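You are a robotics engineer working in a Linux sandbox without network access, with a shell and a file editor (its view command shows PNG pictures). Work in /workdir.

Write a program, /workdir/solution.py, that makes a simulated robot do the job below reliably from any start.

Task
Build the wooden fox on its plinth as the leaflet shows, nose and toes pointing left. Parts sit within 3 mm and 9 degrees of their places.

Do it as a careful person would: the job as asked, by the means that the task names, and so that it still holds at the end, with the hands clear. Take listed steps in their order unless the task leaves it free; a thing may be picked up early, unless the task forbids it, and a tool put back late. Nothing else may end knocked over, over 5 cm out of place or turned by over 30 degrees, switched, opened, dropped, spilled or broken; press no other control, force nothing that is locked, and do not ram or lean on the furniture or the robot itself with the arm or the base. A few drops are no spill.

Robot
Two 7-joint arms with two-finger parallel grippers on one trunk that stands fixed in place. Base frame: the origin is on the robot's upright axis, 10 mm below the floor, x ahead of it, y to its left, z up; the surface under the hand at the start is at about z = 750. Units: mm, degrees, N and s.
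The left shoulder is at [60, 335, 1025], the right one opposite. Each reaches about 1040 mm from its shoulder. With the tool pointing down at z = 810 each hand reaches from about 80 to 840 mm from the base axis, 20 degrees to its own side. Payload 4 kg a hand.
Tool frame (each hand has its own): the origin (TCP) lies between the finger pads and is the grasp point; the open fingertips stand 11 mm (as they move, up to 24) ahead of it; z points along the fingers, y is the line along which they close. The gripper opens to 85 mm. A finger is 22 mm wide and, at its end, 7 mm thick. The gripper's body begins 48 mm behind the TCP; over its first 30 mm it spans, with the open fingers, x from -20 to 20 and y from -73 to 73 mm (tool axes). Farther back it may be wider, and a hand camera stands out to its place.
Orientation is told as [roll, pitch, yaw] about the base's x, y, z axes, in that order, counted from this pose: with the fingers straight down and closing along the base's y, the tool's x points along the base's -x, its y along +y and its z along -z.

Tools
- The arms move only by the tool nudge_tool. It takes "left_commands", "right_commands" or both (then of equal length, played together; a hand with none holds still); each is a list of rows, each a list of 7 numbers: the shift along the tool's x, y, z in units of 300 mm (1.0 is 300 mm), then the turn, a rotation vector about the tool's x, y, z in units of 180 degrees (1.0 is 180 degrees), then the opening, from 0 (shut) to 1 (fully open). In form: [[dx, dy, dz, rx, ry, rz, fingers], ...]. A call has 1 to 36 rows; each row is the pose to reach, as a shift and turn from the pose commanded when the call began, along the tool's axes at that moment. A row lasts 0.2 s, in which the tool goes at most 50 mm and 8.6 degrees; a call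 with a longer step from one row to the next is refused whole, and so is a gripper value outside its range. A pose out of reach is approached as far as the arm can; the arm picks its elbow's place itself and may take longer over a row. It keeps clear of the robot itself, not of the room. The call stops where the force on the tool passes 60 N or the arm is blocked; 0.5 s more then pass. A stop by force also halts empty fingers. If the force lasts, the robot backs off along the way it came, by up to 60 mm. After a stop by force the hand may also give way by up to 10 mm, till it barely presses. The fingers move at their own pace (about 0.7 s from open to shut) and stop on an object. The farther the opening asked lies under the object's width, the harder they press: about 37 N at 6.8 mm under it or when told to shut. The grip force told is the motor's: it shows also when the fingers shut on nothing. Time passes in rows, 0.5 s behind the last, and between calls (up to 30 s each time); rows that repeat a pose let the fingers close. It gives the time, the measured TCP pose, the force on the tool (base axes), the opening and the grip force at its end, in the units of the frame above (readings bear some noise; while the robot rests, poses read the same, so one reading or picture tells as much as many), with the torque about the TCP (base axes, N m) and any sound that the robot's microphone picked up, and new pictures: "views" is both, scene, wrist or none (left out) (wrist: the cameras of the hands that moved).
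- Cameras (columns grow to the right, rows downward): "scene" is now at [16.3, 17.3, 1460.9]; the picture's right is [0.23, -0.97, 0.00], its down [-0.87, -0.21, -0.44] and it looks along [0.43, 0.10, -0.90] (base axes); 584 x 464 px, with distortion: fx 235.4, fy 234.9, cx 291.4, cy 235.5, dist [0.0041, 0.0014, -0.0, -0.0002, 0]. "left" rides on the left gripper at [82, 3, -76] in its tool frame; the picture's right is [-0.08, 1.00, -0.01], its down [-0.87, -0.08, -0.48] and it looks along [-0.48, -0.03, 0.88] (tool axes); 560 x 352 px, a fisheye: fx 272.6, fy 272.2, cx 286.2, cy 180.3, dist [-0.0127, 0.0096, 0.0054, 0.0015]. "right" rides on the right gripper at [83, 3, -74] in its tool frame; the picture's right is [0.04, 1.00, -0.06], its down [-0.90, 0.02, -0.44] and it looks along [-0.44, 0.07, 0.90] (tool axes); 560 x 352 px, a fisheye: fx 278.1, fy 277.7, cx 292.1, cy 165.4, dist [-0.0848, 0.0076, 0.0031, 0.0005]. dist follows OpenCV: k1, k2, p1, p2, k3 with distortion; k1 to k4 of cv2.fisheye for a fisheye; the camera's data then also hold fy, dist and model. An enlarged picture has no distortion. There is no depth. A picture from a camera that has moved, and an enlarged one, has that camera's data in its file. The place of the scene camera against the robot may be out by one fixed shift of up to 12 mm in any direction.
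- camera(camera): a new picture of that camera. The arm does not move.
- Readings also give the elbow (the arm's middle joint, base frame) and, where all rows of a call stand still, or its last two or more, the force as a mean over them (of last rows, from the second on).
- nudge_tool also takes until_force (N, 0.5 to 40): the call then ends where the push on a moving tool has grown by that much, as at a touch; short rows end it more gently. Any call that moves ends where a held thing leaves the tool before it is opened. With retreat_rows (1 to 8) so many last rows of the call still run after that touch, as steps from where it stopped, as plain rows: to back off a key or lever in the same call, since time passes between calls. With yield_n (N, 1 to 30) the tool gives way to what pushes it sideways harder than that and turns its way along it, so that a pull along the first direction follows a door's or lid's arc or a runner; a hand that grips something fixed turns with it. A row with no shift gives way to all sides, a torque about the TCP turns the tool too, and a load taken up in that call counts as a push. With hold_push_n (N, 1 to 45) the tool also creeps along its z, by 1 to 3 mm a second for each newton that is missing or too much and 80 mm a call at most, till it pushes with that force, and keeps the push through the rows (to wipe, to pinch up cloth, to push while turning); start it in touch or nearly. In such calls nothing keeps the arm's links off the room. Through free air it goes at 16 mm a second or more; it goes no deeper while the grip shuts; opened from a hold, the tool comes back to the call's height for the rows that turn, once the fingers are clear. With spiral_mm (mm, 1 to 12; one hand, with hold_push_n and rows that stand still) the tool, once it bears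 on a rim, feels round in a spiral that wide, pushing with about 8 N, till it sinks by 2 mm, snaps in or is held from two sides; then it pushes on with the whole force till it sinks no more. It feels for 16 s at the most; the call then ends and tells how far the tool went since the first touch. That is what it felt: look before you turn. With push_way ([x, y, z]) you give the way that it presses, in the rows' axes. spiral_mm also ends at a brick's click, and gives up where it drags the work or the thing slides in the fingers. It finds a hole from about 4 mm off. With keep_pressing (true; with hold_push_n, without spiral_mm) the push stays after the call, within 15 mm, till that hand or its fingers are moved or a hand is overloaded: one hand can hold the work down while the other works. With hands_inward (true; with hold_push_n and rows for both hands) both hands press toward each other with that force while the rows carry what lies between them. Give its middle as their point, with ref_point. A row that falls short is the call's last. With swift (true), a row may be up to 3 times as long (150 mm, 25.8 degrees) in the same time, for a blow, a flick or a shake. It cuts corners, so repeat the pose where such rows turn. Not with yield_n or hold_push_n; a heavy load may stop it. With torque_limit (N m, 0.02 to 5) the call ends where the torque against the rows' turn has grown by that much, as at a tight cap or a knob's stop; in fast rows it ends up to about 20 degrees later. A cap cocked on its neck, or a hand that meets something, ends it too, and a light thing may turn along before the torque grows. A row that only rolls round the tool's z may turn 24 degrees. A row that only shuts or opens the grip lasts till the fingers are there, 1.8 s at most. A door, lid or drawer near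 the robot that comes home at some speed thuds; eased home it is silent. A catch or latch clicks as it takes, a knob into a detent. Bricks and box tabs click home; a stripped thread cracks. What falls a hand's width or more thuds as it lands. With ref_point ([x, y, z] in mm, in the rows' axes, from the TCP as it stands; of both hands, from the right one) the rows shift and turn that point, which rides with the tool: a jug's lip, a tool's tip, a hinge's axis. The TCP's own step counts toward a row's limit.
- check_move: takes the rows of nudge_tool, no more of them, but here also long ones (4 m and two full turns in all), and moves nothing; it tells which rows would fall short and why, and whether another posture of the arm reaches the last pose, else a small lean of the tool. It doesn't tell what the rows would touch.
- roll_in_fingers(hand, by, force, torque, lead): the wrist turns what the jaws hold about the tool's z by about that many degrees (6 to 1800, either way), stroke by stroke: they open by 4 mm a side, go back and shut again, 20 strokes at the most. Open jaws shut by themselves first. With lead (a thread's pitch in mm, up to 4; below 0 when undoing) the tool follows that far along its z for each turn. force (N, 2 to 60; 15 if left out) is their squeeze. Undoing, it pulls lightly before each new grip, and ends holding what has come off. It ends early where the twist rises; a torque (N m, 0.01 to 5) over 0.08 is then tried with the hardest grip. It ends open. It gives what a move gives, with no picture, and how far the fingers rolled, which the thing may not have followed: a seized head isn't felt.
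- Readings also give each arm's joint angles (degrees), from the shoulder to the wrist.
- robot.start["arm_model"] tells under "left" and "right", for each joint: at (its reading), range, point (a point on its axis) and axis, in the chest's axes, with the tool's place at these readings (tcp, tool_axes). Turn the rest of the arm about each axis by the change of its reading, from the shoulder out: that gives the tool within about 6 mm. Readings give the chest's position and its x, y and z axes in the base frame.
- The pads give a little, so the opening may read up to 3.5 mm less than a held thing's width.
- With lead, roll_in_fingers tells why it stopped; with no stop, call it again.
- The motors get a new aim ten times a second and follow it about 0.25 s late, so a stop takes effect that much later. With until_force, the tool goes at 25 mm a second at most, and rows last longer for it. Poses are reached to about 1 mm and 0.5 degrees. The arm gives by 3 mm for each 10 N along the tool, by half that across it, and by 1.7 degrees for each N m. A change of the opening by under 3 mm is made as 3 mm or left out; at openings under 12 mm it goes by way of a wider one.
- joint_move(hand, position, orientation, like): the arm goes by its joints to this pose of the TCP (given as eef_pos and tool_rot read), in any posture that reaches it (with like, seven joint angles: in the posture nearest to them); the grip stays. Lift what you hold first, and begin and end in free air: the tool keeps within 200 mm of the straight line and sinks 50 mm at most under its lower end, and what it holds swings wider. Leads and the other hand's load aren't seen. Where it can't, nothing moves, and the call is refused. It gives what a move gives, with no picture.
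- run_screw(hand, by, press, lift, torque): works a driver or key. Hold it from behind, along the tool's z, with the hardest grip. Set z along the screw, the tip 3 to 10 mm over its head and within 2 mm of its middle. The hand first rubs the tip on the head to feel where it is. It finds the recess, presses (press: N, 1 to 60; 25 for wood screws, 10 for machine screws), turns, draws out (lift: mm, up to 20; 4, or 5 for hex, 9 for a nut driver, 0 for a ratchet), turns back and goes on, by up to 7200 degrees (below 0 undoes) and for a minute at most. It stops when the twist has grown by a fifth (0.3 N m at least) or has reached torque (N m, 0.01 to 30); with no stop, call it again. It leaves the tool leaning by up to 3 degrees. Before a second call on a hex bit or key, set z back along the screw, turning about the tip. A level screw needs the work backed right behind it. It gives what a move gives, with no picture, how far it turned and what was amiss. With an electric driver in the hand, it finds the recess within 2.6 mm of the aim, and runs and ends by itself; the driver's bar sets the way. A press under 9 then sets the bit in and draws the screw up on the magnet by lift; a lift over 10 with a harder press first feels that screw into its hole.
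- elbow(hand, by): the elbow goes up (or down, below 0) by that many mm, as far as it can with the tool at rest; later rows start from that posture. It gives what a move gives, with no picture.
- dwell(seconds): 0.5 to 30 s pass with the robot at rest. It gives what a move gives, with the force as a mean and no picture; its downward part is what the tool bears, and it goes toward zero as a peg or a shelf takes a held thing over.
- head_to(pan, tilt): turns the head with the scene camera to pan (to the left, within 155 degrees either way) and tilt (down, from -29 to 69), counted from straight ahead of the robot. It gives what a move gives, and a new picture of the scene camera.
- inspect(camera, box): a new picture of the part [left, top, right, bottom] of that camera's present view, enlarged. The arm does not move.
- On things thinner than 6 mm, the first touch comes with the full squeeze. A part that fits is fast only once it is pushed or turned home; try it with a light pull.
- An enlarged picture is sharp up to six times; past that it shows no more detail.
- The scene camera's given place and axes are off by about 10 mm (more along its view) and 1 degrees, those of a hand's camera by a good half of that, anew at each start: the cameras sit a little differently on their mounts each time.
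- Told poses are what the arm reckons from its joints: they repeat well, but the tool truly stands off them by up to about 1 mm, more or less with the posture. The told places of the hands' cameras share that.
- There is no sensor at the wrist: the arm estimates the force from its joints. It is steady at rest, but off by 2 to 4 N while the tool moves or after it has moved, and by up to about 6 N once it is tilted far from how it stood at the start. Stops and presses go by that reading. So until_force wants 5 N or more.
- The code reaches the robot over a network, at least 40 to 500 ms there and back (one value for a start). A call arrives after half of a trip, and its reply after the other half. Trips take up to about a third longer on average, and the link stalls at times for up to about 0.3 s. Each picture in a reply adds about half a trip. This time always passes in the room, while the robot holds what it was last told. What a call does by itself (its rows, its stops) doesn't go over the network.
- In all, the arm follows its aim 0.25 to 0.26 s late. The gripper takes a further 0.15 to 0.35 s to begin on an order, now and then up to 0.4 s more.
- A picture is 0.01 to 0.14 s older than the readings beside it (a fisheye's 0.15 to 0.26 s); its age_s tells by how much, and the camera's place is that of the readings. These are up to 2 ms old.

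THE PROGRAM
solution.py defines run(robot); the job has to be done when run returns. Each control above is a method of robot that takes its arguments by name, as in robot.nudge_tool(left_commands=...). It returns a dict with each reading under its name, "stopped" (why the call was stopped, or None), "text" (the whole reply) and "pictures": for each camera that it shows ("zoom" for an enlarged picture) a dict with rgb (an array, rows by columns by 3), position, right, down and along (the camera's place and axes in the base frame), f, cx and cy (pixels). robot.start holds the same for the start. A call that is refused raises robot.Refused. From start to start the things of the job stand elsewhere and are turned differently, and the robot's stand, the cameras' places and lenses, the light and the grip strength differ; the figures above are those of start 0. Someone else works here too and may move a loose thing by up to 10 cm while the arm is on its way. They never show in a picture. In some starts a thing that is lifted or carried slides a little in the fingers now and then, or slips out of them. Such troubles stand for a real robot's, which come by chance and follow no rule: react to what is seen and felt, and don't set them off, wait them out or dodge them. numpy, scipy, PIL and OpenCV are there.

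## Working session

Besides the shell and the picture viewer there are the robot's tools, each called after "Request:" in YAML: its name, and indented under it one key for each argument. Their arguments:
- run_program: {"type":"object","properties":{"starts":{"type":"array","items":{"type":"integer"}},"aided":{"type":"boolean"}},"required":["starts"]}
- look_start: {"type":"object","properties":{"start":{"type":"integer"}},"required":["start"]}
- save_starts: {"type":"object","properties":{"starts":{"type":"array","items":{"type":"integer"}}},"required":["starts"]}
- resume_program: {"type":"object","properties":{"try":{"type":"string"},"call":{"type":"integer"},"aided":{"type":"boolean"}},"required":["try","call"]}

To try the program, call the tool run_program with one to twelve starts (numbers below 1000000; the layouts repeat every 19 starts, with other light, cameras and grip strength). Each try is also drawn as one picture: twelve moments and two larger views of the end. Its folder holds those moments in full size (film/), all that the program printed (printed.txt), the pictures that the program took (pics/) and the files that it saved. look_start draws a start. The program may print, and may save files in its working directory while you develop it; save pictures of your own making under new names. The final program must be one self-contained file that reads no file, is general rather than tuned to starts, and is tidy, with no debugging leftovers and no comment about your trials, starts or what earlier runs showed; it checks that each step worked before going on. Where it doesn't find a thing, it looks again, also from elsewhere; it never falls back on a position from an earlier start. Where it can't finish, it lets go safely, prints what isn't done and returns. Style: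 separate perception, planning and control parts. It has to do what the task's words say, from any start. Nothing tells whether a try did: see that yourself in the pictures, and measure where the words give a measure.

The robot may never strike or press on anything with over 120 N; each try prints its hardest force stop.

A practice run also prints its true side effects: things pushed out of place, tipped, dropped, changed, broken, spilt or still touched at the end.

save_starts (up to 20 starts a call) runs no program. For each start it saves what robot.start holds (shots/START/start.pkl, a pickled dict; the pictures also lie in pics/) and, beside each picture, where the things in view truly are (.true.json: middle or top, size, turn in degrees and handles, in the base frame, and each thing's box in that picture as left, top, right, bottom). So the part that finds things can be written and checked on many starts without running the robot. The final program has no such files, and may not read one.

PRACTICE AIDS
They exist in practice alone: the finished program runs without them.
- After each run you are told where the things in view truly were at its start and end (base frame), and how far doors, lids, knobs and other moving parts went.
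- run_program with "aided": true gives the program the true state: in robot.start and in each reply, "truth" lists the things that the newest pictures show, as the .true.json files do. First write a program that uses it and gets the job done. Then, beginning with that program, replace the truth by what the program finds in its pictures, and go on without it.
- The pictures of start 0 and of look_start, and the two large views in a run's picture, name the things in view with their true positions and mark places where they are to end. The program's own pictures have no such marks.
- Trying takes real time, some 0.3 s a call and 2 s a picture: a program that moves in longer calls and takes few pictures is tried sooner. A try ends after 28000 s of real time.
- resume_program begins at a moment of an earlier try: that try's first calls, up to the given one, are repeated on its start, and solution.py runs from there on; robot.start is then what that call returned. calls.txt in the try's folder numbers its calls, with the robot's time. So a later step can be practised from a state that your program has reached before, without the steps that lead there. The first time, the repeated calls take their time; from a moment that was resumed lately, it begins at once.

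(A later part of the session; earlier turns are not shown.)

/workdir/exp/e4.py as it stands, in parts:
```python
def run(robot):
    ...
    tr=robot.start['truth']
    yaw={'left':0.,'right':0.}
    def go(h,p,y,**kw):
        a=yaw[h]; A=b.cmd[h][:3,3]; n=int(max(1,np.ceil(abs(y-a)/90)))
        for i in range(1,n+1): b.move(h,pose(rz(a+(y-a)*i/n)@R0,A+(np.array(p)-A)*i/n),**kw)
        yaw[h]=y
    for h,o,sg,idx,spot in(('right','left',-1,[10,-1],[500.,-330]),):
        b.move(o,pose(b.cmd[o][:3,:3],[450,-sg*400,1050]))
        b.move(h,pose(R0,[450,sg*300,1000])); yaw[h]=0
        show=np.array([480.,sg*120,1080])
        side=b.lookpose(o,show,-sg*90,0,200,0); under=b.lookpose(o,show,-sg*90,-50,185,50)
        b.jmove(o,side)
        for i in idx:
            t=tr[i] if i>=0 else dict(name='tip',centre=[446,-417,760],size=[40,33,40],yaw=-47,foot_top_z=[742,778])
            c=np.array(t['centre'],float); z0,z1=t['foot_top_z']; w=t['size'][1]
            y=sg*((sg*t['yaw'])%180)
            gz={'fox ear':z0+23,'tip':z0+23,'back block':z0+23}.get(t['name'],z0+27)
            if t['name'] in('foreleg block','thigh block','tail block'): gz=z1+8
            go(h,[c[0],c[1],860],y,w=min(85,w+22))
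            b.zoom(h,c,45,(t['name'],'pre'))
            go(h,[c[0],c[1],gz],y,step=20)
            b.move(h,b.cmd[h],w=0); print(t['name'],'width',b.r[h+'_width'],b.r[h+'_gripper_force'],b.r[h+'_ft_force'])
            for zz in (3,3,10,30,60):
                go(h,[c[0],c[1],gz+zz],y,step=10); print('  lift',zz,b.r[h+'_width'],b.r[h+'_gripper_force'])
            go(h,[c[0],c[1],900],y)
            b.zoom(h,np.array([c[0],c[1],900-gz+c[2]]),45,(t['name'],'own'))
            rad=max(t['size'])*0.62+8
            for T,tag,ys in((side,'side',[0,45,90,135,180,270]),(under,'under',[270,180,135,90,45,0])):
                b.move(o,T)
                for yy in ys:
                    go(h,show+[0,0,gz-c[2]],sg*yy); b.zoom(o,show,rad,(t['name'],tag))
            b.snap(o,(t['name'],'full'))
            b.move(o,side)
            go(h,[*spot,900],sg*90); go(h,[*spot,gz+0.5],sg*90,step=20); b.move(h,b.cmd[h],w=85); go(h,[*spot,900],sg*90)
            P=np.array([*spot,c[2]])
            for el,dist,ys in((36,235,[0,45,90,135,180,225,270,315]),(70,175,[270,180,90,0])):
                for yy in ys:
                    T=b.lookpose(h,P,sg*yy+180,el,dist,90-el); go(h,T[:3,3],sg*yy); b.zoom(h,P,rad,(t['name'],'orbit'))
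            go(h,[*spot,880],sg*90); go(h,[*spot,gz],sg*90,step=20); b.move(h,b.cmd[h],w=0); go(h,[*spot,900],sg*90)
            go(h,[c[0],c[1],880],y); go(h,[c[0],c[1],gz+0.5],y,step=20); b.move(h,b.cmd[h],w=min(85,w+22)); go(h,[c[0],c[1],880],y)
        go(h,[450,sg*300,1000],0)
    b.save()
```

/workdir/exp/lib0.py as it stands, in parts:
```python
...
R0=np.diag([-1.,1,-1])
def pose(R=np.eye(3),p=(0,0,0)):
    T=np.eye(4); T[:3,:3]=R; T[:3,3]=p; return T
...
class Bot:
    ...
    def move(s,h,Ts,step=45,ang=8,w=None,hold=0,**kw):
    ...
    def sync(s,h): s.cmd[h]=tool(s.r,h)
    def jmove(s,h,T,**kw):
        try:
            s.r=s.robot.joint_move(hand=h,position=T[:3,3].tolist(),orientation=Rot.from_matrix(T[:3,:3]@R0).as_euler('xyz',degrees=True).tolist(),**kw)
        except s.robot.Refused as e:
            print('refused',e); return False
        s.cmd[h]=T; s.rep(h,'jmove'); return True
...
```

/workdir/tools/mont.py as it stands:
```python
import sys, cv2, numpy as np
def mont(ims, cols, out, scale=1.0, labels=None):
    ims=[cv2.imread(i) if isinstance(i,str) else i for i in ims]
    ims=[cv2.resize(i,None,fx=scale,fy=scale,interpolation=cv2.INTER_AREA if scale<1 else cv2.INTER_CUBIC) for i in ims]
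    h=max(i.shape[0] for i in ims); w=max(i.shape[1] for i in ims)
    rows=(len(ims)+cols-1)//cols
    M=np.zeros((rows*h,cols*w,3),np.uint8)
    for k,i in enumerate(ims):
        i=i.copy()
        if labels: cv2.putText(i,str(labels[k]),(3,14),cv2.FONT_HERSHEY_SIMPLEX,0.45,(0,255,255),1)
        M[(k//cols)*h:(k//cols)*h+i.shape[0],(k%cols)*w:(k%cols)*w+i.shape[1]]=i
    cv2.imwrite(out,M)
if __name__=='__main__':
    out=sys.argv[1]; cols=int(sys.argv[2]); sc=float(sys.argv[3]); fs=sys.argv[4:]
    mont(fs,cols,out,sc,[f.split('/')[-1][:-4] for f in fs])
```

View /workdir/tmp/a.png

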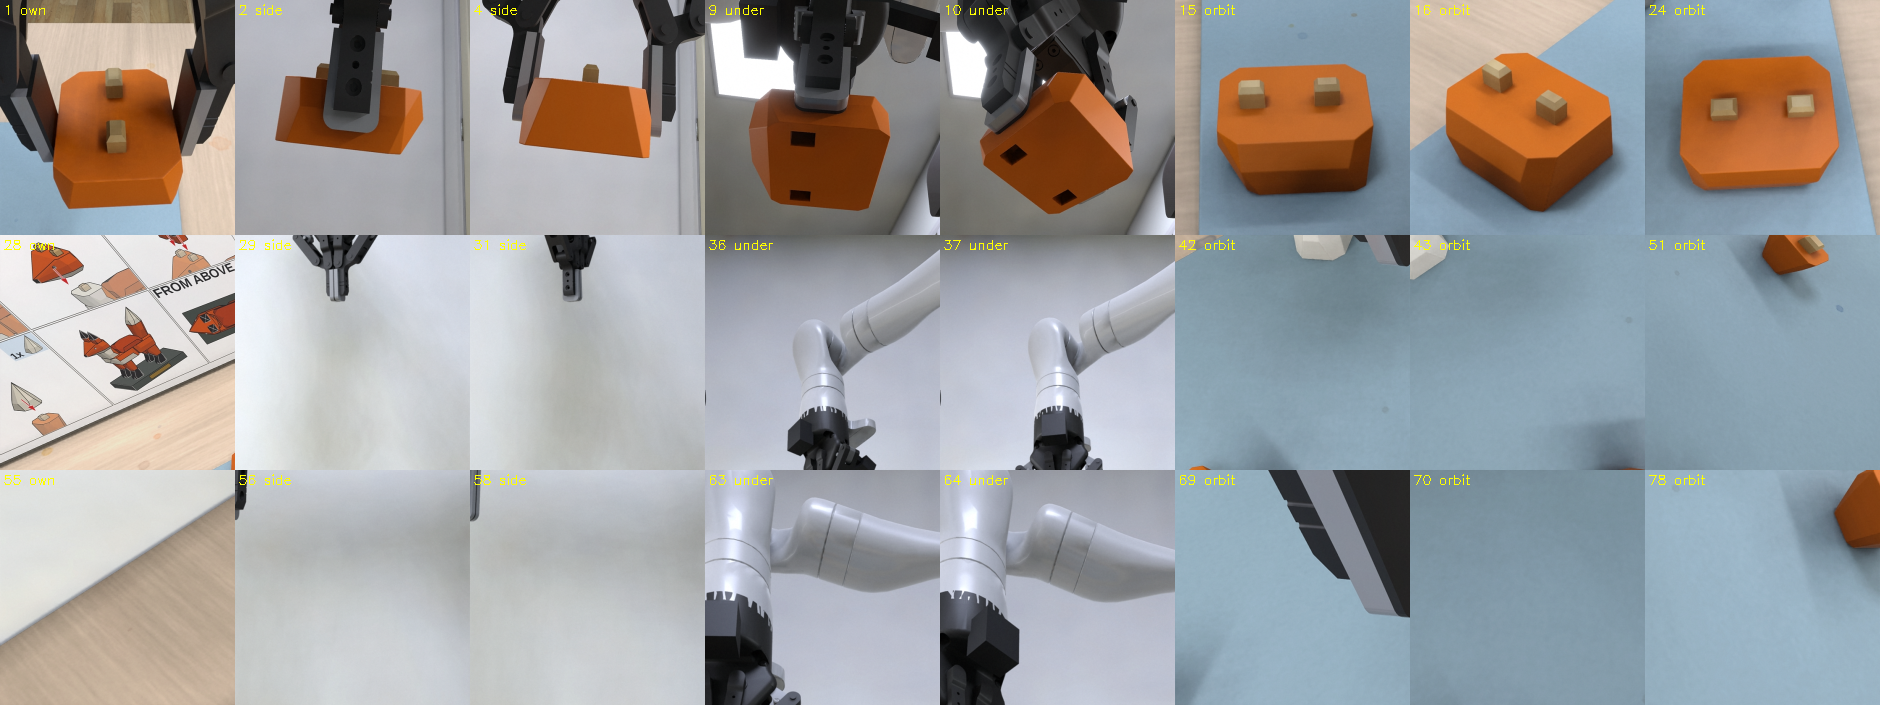

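```bash
cd /workdir; sed -n 3,14p runs/008_start25/printed.txt | cut -c1-300; cp runs/008_start25/log.pkl tmp/model25b.pkl; python3 - <<'E'
import sys,pickle; sys.path.insert(0,'/workdir/tools')
from mont import mont
L=pickle.load(open('tmp/model6b.pkl','rb'))['log']+pickle.load(open('tmp/model25b.pkl','rb'))['log']
I=[0,1,27,28,29,30,31,32]+[54+j for j in (1,2,4,9,10,15,16,24)]
mont([L[i]['pic']['rgb'][::-1,::-1,::-1] for i in I],8,f'/workdir/tmp/a.png',0.42,[f"{i} {L[i]['tag'][1]}" for i in I])
E
```

```text
move right t 18.5 pos [537.4, -216.8, 947.3] rot [0.0, 0.0, -39.2] err [-30.1 -28.8  17.3] [ 0.   0.  13.3] F [-0.4, 0.0, -0.2] w 68.5 0.1 q [50.4, 76.5, 117.6, 87.5, -76.1, 117.4, -175.4] stop None
move right t 19.5 pos [537.6, -216.7, 946.3] rot [0.1, 0.1, -39.2] err [-147.4 -140.7   86.3] [ 0.13 -0.07 65.8 ] F [-0.9, -1.0, -0.3] w 68.5 0.1 q [50.4, 76.5, 117.5, 87.6, -76.1, 117.3, -175.3] stop None
move right t 21.6 pos [536.9, -216.7, 850.9] rot [0.1, 0.1, -39.2] err [-148.1 -140.7   85.9] [ 0.13 -0.07 65.8 ] F [-0.6, -0.7, -0.3] w 67.8 0.0 q [53.9, 78.7, 103.4, 95.3, -77.3, 102.2, -175.0] stop None
move right t 23.4 pos [537.2, -216.7, 851.6] rot [0.1, 0.1, -39.2] err [-147.8 -140.7   86.6] [ 0.13 -0.07 65.8 ] F [-0.5, -0.9, -0.3] w 0.0 18.1 q [53.9, 78.7, 103.5, 95.4, -77.3, 102.2, -175.0] stop None
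back block width 0.0 18.1 [-0.5, -0.9, -0.3]
move right t 24.4 pos [537.0, -216.7, 854.6] rot [0.1, 0.1, -39.2] err [-148.  -140.7   86.6] [ 0.13 -0.07 65.8 ] F [-0.8, -0.2, 0.1] w 0.0 18.6 q [53.9, 78.3, 103.7, 95.2, -77.0, 102.3, -175.1] stop None
  lift 3 0.0 18.6
move right t 25.4 pos [537.0, -216.7, 854.3] rot [0.1, 0.1, -39.2] err [-148.  -140.7   86.3] [ 0.13 -0.07 65.8 ] F [-0.8, -0.2, 0.1] w 0.0 18.1 q [53.9, 78.4, 103.6, 95.2, -77.0, 102.3, -175.1] stop None
  lift 3 0.0 18.1
move right t 26.3 pos [537.7, -216.9, 861.7] rot [0.1, 0.1, -39.2] err [-147.3 -140.9   86.7] [ 0.13 -0.07 65.8 ] F [0.4, -1.4, 0.1] w 0.0 18.6 q [53.8, 77.7, 104.0, 94.6, -76.3, 102.7, -175.3] stop None
  lift 10 0.0 18.6
move right t 27.5 pos [537.6, -216.7, 882.3] rot [0.1, 0.0, -39.2] err [-147.4 -140.7   87.3] [ 3.00e-02 -1.00e-01  6.58e+01] F [-0.7, -1.2, -0.8] w 0.0 18.2 q [53.3, 77.6, 107.5, 93.3, -76.1, 106.3, -175.3] stop None
```

View /workdir/tmp/a.png

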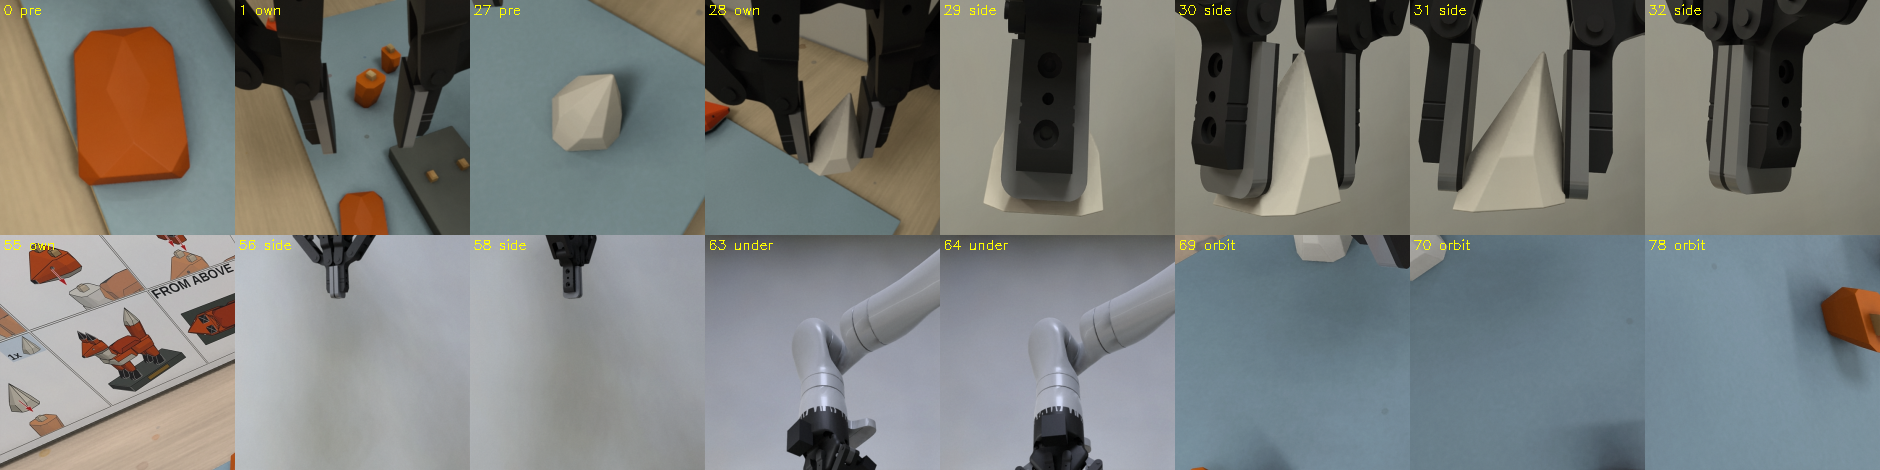

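```bash
cd /workdir; python3 - <<'E'
s=open('exp/e4.py').read()
s=s.replace("yaw=-47","yaw=-137")
s=s.replace("""        b.jmove(o,side)
""","""        away=side.copy(); away[1,3]-=sg*230
        for w in (85,70,55,40,25,15,0):
            go(h,[480,-300,785],0,w=w,hold=4)
            b.move(h,pose(R0,[480,-300,745]),step=4,until_force=6); print('touch',b.r[h+'_width'],b.r[h+'_eef_pos'],b.r[h+'_ft_force']); b.sync(h)
            go(h,[480,-300,785],0)
        go(h,[480,-300,880],0)
        b.jmove(o,side); b.move(o,away); b.sync(o)
""").replace("""            b.move(o,side)
""","""            b.move(o,[side,away]); b.sync(o)
""").replace("'tip':z0+23,'back block':z0+23","'tip':z0+20.5,'back block':z0+19.5")
open('exp/e4.py','w').write(s)
E
cat exp/lib0.py exp/e4.py > solution.py
```

```text
(no output)
```

Request:
run_program:
  starts: [25]
  aided: true

```text
start 25: the program ran to its end; ended at 290 s after 181 calls; force stops 0; side effects: none; picture: runs/009_start25/film.png
truly, at the start (base frame, mm): black paw middle [409.0, 319.0, 758.0], turned -69.0 degrees; black paw middle [426.0, 19.0, 758.0], turned -121.0 degrees; black paw middle [390.0, 21.0, 758.0], turned 78.0 degrees; black paw middle [416.0, -215.0, 758.0], turned 98.0 degrees; foreleg block middle [522.0, 147.0, 760.0], turned 75.0 degrees; foreleg block middle [371.0, 318.0, 760.0], turned -75.0 degrees; thigh block middle [568.0, -287.0, 760.0], turned -80.0 degrees; thigh block middle [391.0, -59.0, 760.0], turned 45.0 degrees; chest block middle [373.0, 154.0, 758.0], turned -128.0 degrees; haunch block middle [641.0, 196.0, 758.0], turned 97.0 degrees; back block middle [685.0, -76.0, 751.0], turned -105.0 degrees; neck block middle [422.0, 229.0, 758.0], turned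 -157.0 degrees; fox head middle [689.0, -438.0, 760.0], turned 71.0 degrees; fox ear middle [577.0, 177.0, 758.0], turned -22.0 degrees; fox ear middle [680.0, -305.0, 758.0], turned 163.0 degrees; tail block middle [620.0, -237.0, 766.0], turned 113.0 degrees
truly, at the end (base frame, mm): black paw middle [409.0, 319.0, 758.0], turned -69.0 degrees; black paw middle [426.0, 19.0, 758.0], turned -121.0 degrees; black paw middle [390.0, 21.0, 758.0], turned 78.0 degrees; black paw middle [416.0, -215.0, 758.0], turned 98.0 degrees; foreleg block middle [522.0, 147.0, 760.0], turned 75.0 degrees; foreleg block middle [371.0, 318.0, 760.0], turned -75.0 degrees; thigh block middle [568.0, -287.0, 760.0], turned -80.0 degrees; thigh block middle [391.0, -59.0, 760.0], turned 45.0 degrees; chest block middle [373.0, 154.0, 758.0], turned -128.0 degrees; haunch block middle [641.0, 196.0, 758.0], turned 97.0 degrees; back block middle [685.0, -76.0, 751.0], turned -105.0 degrees; neck block middle [422.0, 229.0, 758.0], turned -157.0 degrees; fox head middle [689.0, -438.0, 760.0], turned 71.0 degrees; fox ear middle [577.0, 177.0, 758.0], turned -22.0 degrees; fox ear middle [680.0, -305.0, 758.0], turned 163.0 degrees; tail block middle [620.0, -237.0, 766.0], turned 113.0 degrees
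54.2, -263.3, 859.2] rot [-0.2, 0.4, 168.9] err [-150.1    91.15    8.45] [   0.47   -0.21 -101.1 ] F [-0.4, -0.5, -0.8] w 85.1 0.0 q [68.9, 39.8, 84.5, 130.4, -49.9, 56.9, 35.6] stop None
move right t 268.2 pos [378.9, -288.4, 860.4] rot [0.3, 0.2, -101.0] err [-145.55   37.3     9.65] [   0.39   -0.12 -101.  ] F [-0.3, 0.2, 0.2] w 85.1 0.0 q [51.0, 26.5, 58.7, 126.7, -33.7, 43.7, 109.5] stop None
move right t 271.8 pos [378.6, -263.9, 889.3] rot [0.0, 0.7, 168.7] err [-121.4   66.1    9.3] [   0.51   -0.62 -101.3 ] F [-0.4, -0.5, 0.1] w 85.1 0.1 q [69.5, 39.7, 88.0, 124.2, -46.0, 62.6, 31.5] stop None
move right t 273.8 pos [379.7, -264.7, 771.5] rot [0.1, 0.6, 168.9] err [-120.3   65.3    9. ] [   0.35   -0.6  -101.1 ] F [-0.4, -0.9, -0.6] w 85.1 0.0 q [56.6, 51.4, 68.3, 131.1, -69.4, 50.7, 48.5] stop None
move right t 275.7 pos [379.7, -264.4, 771.9] rot [0.0, 0.7, 168.9] err [-120.3   65.6    9.4] [   0.51   -0.62 -101.1 ] F [-0.4, -0.9, -1.4] w 0.0 14.7 q [56.7, 51.3, 68.4, 131.1, -69.4, 50.6, 48.5] stop None
move right t 277.3 pos [378.1, -264.2, 909.1] rot [-0.1, 0.6, 168.9] err [-121.9   65.8    9.1] [   0.52   -0.46 -101.1 ] F [-0.3, -0.6, -1.3] w 0.0 14.5 q [71.4, 37.7, 90.6, 122.4, -42.8, 64.9, 29.3] stop None
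move right t 279.2 pos [303.7, -193.9, 888.6] rot [-0.3, 0.6, 121.7] err [-142.3  223.1    8.6] [   0.25   -0.73 -101.3 ] F [0.0, -1.1, -0.1] w 0.0 14.3 q [90.4, 52.4, 106.4, 131.4, -51.6, 75.8, -16.5] stop None
move right t 281.2 pos [305.1, -194.7, 771.7] rot [-0.2, 0.4, 121.9] err [-140.9  222.3    8.7] [   0.17   -0.48 -101.1 ] F [-0.4, -0.8, 0.3] w 0.0 14.7 q [80.2, 64.1, 86.2, 139.2, -75.2, 67.9, -2.8] stop None
move right t 283.0 pos [305.4, -194.6, 772.0] rot [-0.3, 0.4, 121.8] err [-140.6  222.4    9. ] [   0.28   -0.5  -101.2 ] F [-0.4, -0.8, 0.3] w 55.0 0.0 q [80.2, 64.1, 86.3, 139.3, -75.2, 67.9, -2.7] stop None
move right t 284.3 pos [304.0, -194.0, 889.0] rot [-0.5, 0.4, 121.8] err [-142.  223.    9.] [   0.51   -0.53 -101.2 ] F [-0.1, 0.0, -0.8] w 55.0 0.0 q [90.5, 51.8, 106.2, 131.4, -51.4, 75.3, -16.6] stop None
move right t 286.9 pos [360.7, -207.0, 949.5] rot [-0.1, 0.5, -169.7] err [-87.3 151.5   9.5] [   0.55   -0.18 -101.2 ] F [0.1, -0.5, -0.1] w 55.0 0.0 q [86.3, 31.4, 93.1, 118.0, -34.5, 67.6, 32.1] stop None
move right t 289.5 pos [417.7, -220.5, 1009.8] rot [0.5, 0.2, -101.0] err [-32.3  79.5   9.8] [   0.54   -0.3  -101.  ] F [-1.0, -0.4, -0.7] w 55.0 0.1 q [69.6, 18.9, 69.8, 102.7, -18.8, 71.0, 84.3] stop None
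```

```bash
cd /workdir; grep touch runs/009_start25/printed.txt | grep -v move; grep -v touch runs/009_start25/printed.txt | sed -n '3p;10,13p' | cut -c1-420
```

```text
touch 85.1 [480.2, -300.7, 752.4] [0.4, -0.6, -0.5]
touch 70.4 [479.2, -299.9, 757.7] [-0.4, -0.9, 2.4]
touch 55.0 [480.0, -299.1, 761.4] [-0.4, -0.7, 1.6]
touch 40.3 [480.4, -300.2, 764.0] [-1.1, 0.3, 1.5]
touch 25.3 [479.6, -300.8, 765.6] [-0.1, -0.9, 0.2]
touch 15.4 [480.1, -299.7, 765.8] [-0.3, -1.7, 1.2]
touch 0.0 [479.9, -299.7, 765.5] [0.0, -0.4, 0.7]
move right t 20.4 pos [480.0, -299.1, 761.4] rot [0.0, 0.0, 0.0] err [ 0.   0.9 16.4] [0. 0. 0.] F [-0.4, -0.7, 1.6] w 55.0 0.0 q [35.1, 48.2, 47.3, 112.6, -52.5, 43.6, -135.9] stop stopped in row 8 (right hand): the force on the tool changed by as much as was asked; the commanded pose now lies on the row's line, as far along as the tool got
move right t 60.6 pos [554.9, -217.9, 872.3] rot [-0.2, -0.1, -38.3] err [-27.6 -29.9   2.3] [-0.21  0.07 14.2 ] F [-0.5, -0.6, 0.1] w 68.5 0.0 q [50.0, 83.6, 112.9, 90.1, -82.8, 112.6, -175.4] stop None
move right t 61.6 pos [555.1, -218.0, 872.8] rot [-0.2, -0.1, -38.3] err [-129.9 -142.    12.8] [-0.17  0.17 66.7 ] F [-0.7, -0.5, -0.1] w 68.5 0.1 q [49.9, 83.5, 112.9, 90.1, -82.7, 112.6, -175.3] stop None
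move right t 63.8 pos [556.0, -217.5, 773.5] rot [-0.2, -0.1, -38.3] err [-129.  -141.5   12. ] [-0.17  0.17 66.7 ] F [-1.0, -0.6, 0.4] w 68.5 0.1 q [52.3, 87.2, 99.4, 94.7, -86.2, 99.1, -175.3] stop None
move right t 65.6 pos [555.9, -217.7, 773.8] rot [-0.1, -0.1, -38.3] err [-129.1 -141.7   12.3] [-0.13  0.07 66.7 ] F [-0.9, -0.6, 0.5] w 0.0 17.1 q [52.3, 87.2, 99.5, 94.7, -86.2, 99.1, -175.3] stop None
```

```bash
cd /workdir; python3 - <<'E'
import re
s=open('exp/e4.py').read()
s=s.replace("; yaw[h]=0\n","; yaw[h]=0 if b.r[h+'_joint angles'][6]>0 else sg*360\n")
s=s.replace("for w in (85,70,55,40,25,15,0):","for w in ():").replace("go(h,[480,-300,880],0)","go(h,[480,-300,880],-90); b.r=robot.elbow(hand=h,by=200); print(b.r['time'],b.r[h+'_joint angles'],b.r['text'][:200])")
open('exp/e4.py','w').write(s)
import pickle
for k in range(19):
    d=pickle.load(open(f'shots/{k}/start.pkl','rb')); print(k,[round(x) for x in d['left_joint angles']],[round(x) for x in d['right_joint angles']])
E
cat exp/lib0.py exp/e4.py > solution.py
```

```text
0 [0, 34, -40, 76, 21, 78, 141] [-38, 30, -75, 83, 28, 88, 145]
1 [-1, 28, -33, 76, 15, 80, 149] [-32, 31, -69, 85, 29, 84, 143]
2 [-2, 18, -37, 87, 11, 78, 144] [-36, 38, -79, 90, 38, 83, 135]
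3 [48, 13, 59, 90, -12, 83, -168] [2, 21, -38, 84, 13, 80, 140]
4 [-12, 28, -46, 81, 20, 79, 146] [-17, 34, -58, 81, 29, 81, 138]
5 [21, 23, -18, 78, 7, 80, 141] [35, 32, 66, 82, -30, 84, -149]
6 [10, 35, -29, 69, 16, 80, 142] [-47, 28, -80, 85, 28, 89, 148]
7 [35, 18, -12, 85, 4, 78, 134] [-49, 37, -89, 93, 38, 87, 138]
8 [1, 33, -36, 76, 19, 77, 142] [-6, 17, -40, 83, 11, 84, 145]
9 [3, 18, -34, 80, 10, 85, 144] [-13, 13, -42, 86, 8, 84, 151]
10 [18, 42, -38, 49, 24, 95, 134] [-4, 26, 41, 77, -17, 82, -136]
11 [15, 19, -21, 78, 7, 84, 145] [-40, 22, -60, 94, 20, 76, 156]
12 [-29, 33, -71, 79, 31, 90, 140] [-11, 32, -50, 78, 24, 81, 142]
13 [15, 21, -24, 73, 8, 88, 142] [-35, 41, -76, 87, 40, 83, 138]
14 [-1, 31, -36, 79, 18, 76, 144] [-22, 34, -62, 83, 30, 81, 139]
15 [-19, 30, -50, 90, 24, 72, 145] [8, 21, -31, 80, 10, 82, 142]
16 [-28, 33, -63, 91, 30, 75, 140] [12, 21, -27, 79, 10, 82, 142]
17 [-36, 26, -67, 85, 24, 84, 149] [7, 22, -34, 80, 12, 82, 139]
18 [13, 26, -30, 81, 13, 77, 136] [-38, 46, -78, 81, 45, 88, 142]
```

Request:
run_program:
  starts: [25]
  aided: true

```text
start 25: the program ran to its end; ended at 260 s after 162 calls; force stops 0; side effects: none; picture: runs/010_start25/film.png
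truly, at the start (base frame, mm): black paw middle [409.0, 319.0, 758.0], turned -69.0 degrees; black paw middle [426.0, 19.0, 758.0], turned -121.0 degrees; black paw middle [390.0, 21.0, 758.0], turned 78.0 degrees; black paw middle [416.0, -215.0, 758.0], turned 98.0 degrees; foreleg block middle [522.0, 147.0, 760.0], turned 75.0 degrees; foreleg block middle [371.0, 318.0, 760.0], turned -75.0 degrees; thigh block middle [568.0, -287.0, 760.0], turned -80.0 degrees; thigh block middle [391.0, -59.0, 760.0], turned 45.0 degrees; chest block middle [373.0, 154.0, 758.0], turned -128.0 degrees; haunch block middle [641.0, 196.0, 758.0], turned 97.0 degrees; back block middle [685.0, -76.0, 751.0], turned -105.0 degrees; neck block middle [422.0, 229.0, 758.0], turned -157.0 degrees; fox head middle [689.0, -438.0, 760.0], turned 71.0 degrees; fox ear middle [577.0, 177.0, 758.0], turned -22.0 degrees; fox ear middle [680.0, -305.0, 758.0], turned 163.0 degrees; tail block middle [620.0, -237.0, 766.0], turned 113.0 degrees
truly, at the end (base frame, mm): black paw middle [409.0, 319.0, 758.0], turned -69.0 degrees; black paw middle [426.0, 19.0, 758.0], turned -121.0 degrees; black paw middle [390.0, 21.0, 758.0], turned 78.0 degrees; black paw middle [416.0, -215.0, 758.0], turned 98.0 degrees; foreleg block middle [522.0, 147.0, 760.0], turned 75.0 degrees; foreleg block middle [371.0, 318.0, 760.0], turned -75.0 degrees; thigh block middle [568.0, -287.0, 760.0], turned -80.0 degrees; thigh block middle [391.0, -59.0, 760.0], turned 45.0 degrees; chest block middle [373.0, 154.0, 758.0], turned -128.0 degrees; haunch block middle [641.0, 196.0, 758.0], turned 97.0 degrees; back block middle [685.0, -76.0, 751.0], turned -105.0 degrees; neck block middle [422.0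, 229.0, 758.0], turned -157.0 degrees; fox head middle [689.0, -438.0, 760.0], turned 71.0 degrees; fox ear middle [577.0, 177.0, 758.0], turned -22.0 degrees; fox ear middle [680.0, -305.0, 758.0], turned 163.0 degrees; tail block middle [620.0, -237.0, 766.0], turned 113.0 degrees
14.6 [3.5, 26.5, -0.6, 105.8, 0.4, 47.6, 85.6] time: 14.6
left_eef_pos: [450.1, 399.9, 1049.5]
left_tool_rot: [0.0, 0.0, 0.0]
left_ft_force: [0.2, -1.5, 0.6]
left_torque: [0.23, -0.07, 0.04]
left_width: 85.1
left_gripper_force: 0.1
left_joint angl
back block width 45.4 22.9 [-1.0, 1.1, 2.0]
  lift 3 45.4 22.6
  lift 3 45.4 22.9
  lift 10 45.4 22.5
  lift 30 45.4 22.5
  lift 60 45.4 22.9
tip width 31.7 23.1 [-0.6, -0.6, 5.6]
  lift 3 31.7 22.8
  lift 3 31.7 23.2
  lift 10 31.7 22.3
  lift 30 31.7 22.9
  lift 60 31.7 21.9
```

```bash
cd /workdir; cp runs/010_start25/log.pkl tmp/model25b.pkl; python3 - <<'E'
import sys,pickle; sys.path.insert(0,'/workdir/tools')
from mont import mont
L=pickle.load(open('tmp/model25b.pkl','rb'))['log']
I=[27*k+j for k in (0,1) for j in (1,2,4,9,10,15,16,24)]
mont([L[i]['pic']['rgb'][::-1,::-1,::-1] for i in I],8,f'/workdir/tmp/a.png',0.42,[f"{i} {L[i]['tag'][1]}" for i in I])
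E
```

```text
(no output)
```

View /workdir/tmp/a.png

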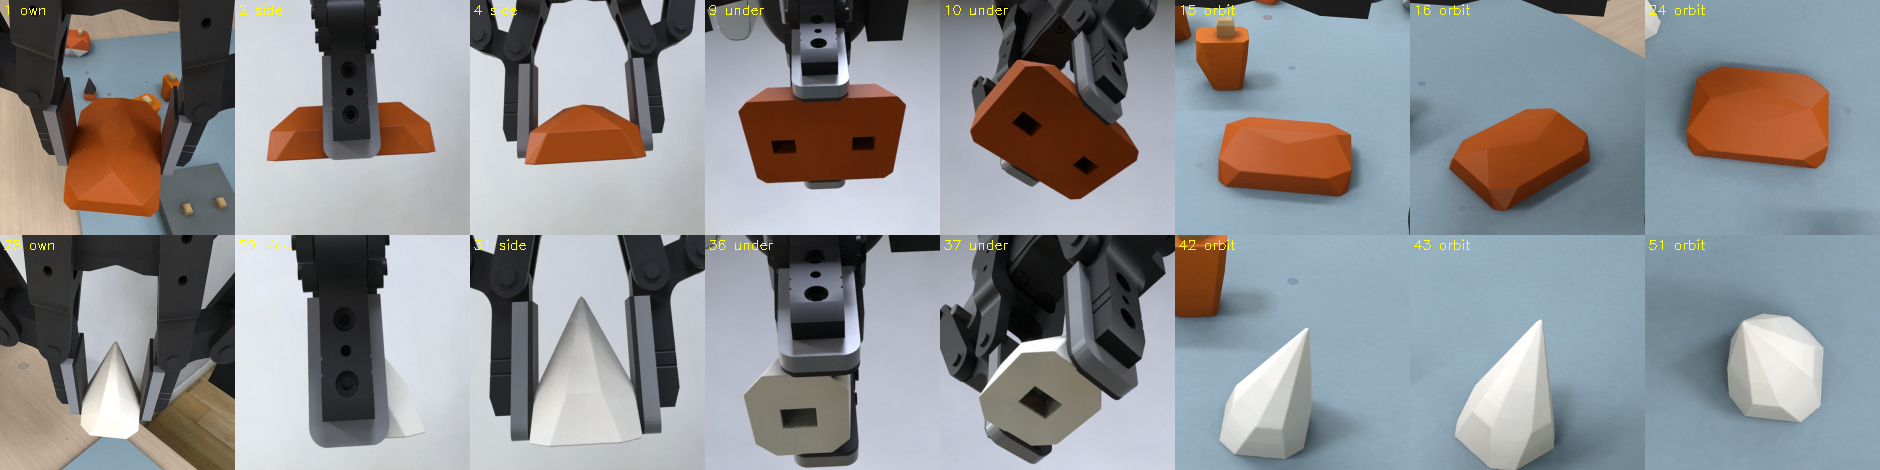

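```bash
cd /workdir; mkdir -p src
cat > tools/mfit.py <<'E'
"""offline shape fitting"""
import numpy as np, cv2, pickle, sys
from scipy.spatial import ConvexHull
from scipy.spatial.transform import Rotation as Rot
sys.path.insert(0,'/workdir/exp'); sys.path.insert(0,'/workdir/tools')
from lib0 import pose,rz,campose
from mont import mont
def exp6(v): return pose(Rot.from_rotvec(np.radians(v[3:6])).as_matrix(),v[:3])
def ring(z,x0,x1,h,c,cy=None):
    cy=c if cy is None else cy
    return [(x,s*y,z) for s in(1,-1) for x,y in((x0,h-cy),(x0+c,h),(x1-c,h),(x1,h-cy))]
def topo(V,minang=2.5):
    H=ConvexHull(V); E=[]
    for i,(s,nb) in enumerate(zip(H.simplices,H.neighbors)):
        for k,j in enumerate(nb):
            if j>i:
                a,b=np.delete(s,k); ang=np.degrees(np.arccos(np.clip(H.equations[i,:3]@H.equations[j,:3],-1,1)))
                if ang>minang: E.append((a,b,H.equations[i,:3],H.equations[j,:3]))
    return E,H.equations
def hidden(P,C,pl,eps=0.05):
    a=P@pl[:,:3].T+pl[:,3]+eps; b=(pl[:,:3]@C+pl[:,3]+eps)[None]-a
    with np.errstate(all='ignore'): t=-a/b
    return np.where(b<0,t,0).max(1).clip(0)<np.where(b>0,t,1).min(1).clip(None,1)
def box(x0,x1,y0,y1,z0,z1): return np.array([(x,y,z) for x in(x0,x1) for y in(y0,y1) for z in(z0,z1)],float)
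def samples(solids,decals,sp):
    I=[];N=[];PL=[];off=0;S=[]
    for k,V in enumerate(solids):
        E,pl=topo(V); PL.append(pl)
        for a,b,n1,n2 in E:
            L=np.linalg.norm(V[a]-V[b]); n=int(L/sp)
            if L<1.2: continue
            for t in (np.arange(max(n,1))+.5)/max(n,1): I.append((a+off,b+off,t)); N.append((n1,n2)); S.append(k)
        off+=len(V)
    for V in decals:
        nn=np.array([0,0,-1.])
        for a in range(len(V)):
            b=(a+1)%len(V); n=max(1,int(np.linalg.norm(V[a]-V[b])/sp))
            for t in (np.arange(n)+.5)/n: I.append((a+off,b+off,t)); N.append((nn,nn)); S.append(0)
        off+=len(V)
    I=np.array(I); return I[:,0].astype(int),I[:,1].astype(int),I[:,2:3],np.array(N),np.array(S),PL
def proj(M,p,P):
    X=P@M[:3,:3].T+M[:3,3]; return X[:,:2]/X[:,2:]*p['f']+[p['cx'],p['cy']]
def feat(l):
    if 'F' not in l: l['F']=cv2.GaussianBlur(np.sqrt(l['pic']['rgb'].astype(np.float32)+6)*22,(0,0),0.7).astype(np.float16)
    return l['F'].astype(np.float32)
def search(F,uv,n,R,sil):
    s=np.arange(-R-2,R+3,dtype=np.float32); t=np.c_[-n[:,1],n[:,0]]; pr=0
    for o in(-3,-1.5,0,1.5,3):
        q=(uv[:,None]+n[:,None]*s[None,:,None]+t[:,None]*o).astype(np.float32); pr=pr+cv2.remap(F,q,None,cv2.INTER_LINEAR,borderMode=cv2.BORDER_REPLICATE)/5
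    g=np.linalg.norm(pr[:,2:]-pr[:,:-2],axis=2)/2; c=g[:,1:-1]; pk=(c>=g[:,:-2])&(c>g[:,2:])
    sc=np.minimum(c,np.where(sil,25,5)[:,None])*pk*np.exp(-s[2:-2]**2/(2*(0.6*R)**2)); k=sc.argmax(1); i=np.arange(len(k))
    a,b,cc=g[i,k],g[i,k+1],g[i,k+2]
    return s[2:-2][k]+np.clip(0.5*(a-cc)/np.minimum(a-2*b+cc,-1e-6),-.5,.5),b*(sc[i,k]>0)
def edgeimg(l):
    F=cv2.GaussianBlur(feat(l),(0,0),0.9); g=np.sqrt((cv2.Sobel(F,-1,1,0)**2+cv2.Sobel(F,-1,0,1)**2).sum(2))/8
    im=(l['pic']['rgb'][...,::-1]/255.)**0.45*255*(1-0.75*np.clip((g-0.5)/2,0,1))[...,None]
    return np.ascontiguousarray(im.astype(np.uint8))
E
python3 - <<'E'
import sys; sys.path.insert(0,'/workdir/tools')
from mfit import *
L=pickle.load(open('tmp/model6.pkl','rb'))['log']
def crop(i,m=70):
    return np.ascontiguousarray(edgeimg(L[i])[m:-m,m:-m][::-1,::-1])
I=[15,16,18,20,24,9,42,43,45,46,51,33,69,70,71,73,78,77,96,99,100,101,102,87]
mont([crop(i) for i in I],6,'tmp/a.png',0.72,I)
E
```

```text
(no output)
```

View /workdir/tmp/a.png

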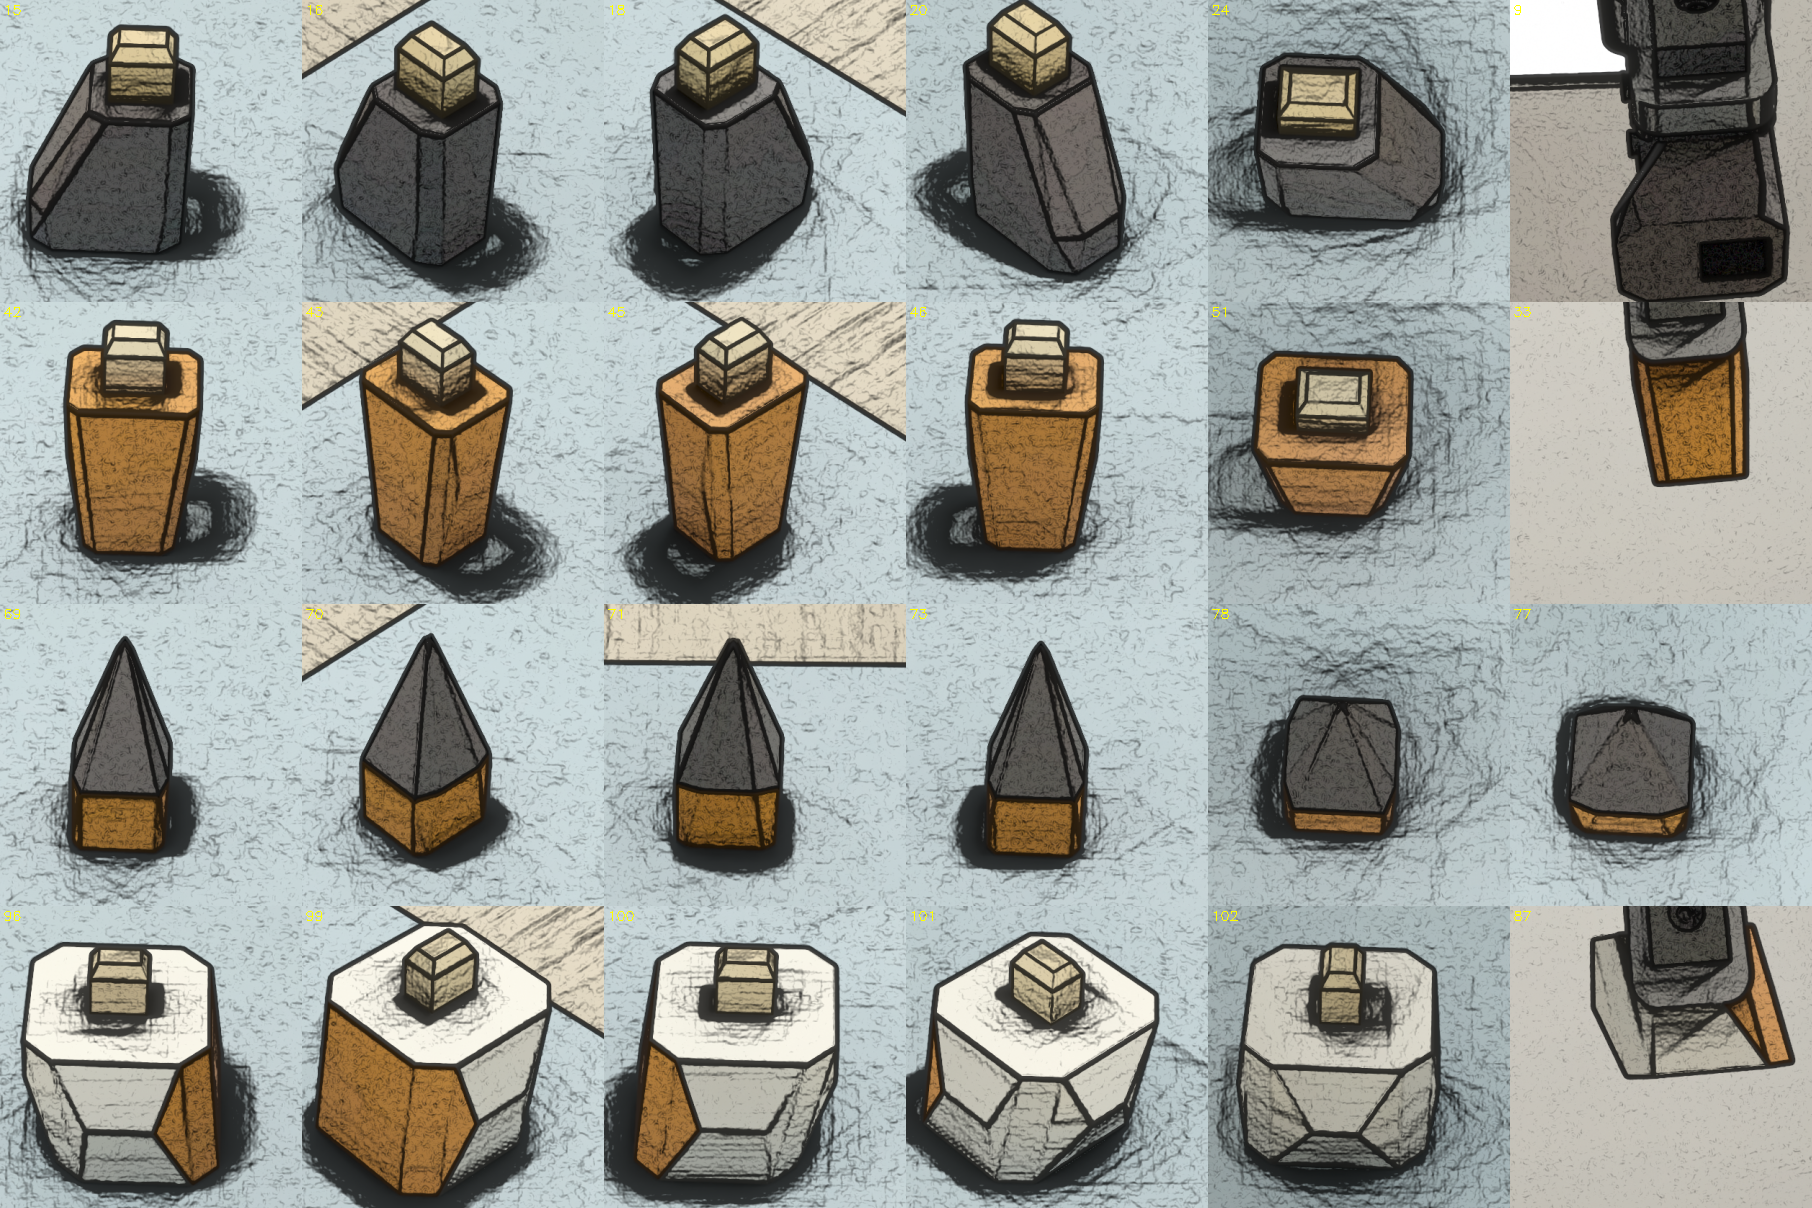

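```bash
cd /workdir; python3 - <<'E'
import sys; sys.path.insert(0,'/workdir/tools')
from mfit import *
L=pickle.load(open('tmp/model6.pkl','rb'))['log']; A=pickle.load(open('tmp/model25.pkl','rb'))['log']; B=pickle.load(open('tmp/model25b.pkl','rb'))['log']
def crop(l,m=30):
    return np.ascontiguousarray(edgeimg(l)[m:-m,m:-m][::-1,::-1])
S=[L[i] for i in (123,126,128,129,114,119)]+[A[i] for i in (15,16,18,20,6,11)]+[L[i] for i in (177,178,180,204,205,207,231,232,234,236,240,222)]+[B[i] for i in (24,16,18,42,45,51)]
mont([crop(l) for l in S],6,'tmp/a.png',0.62)
E
```

```text
(no output)
```

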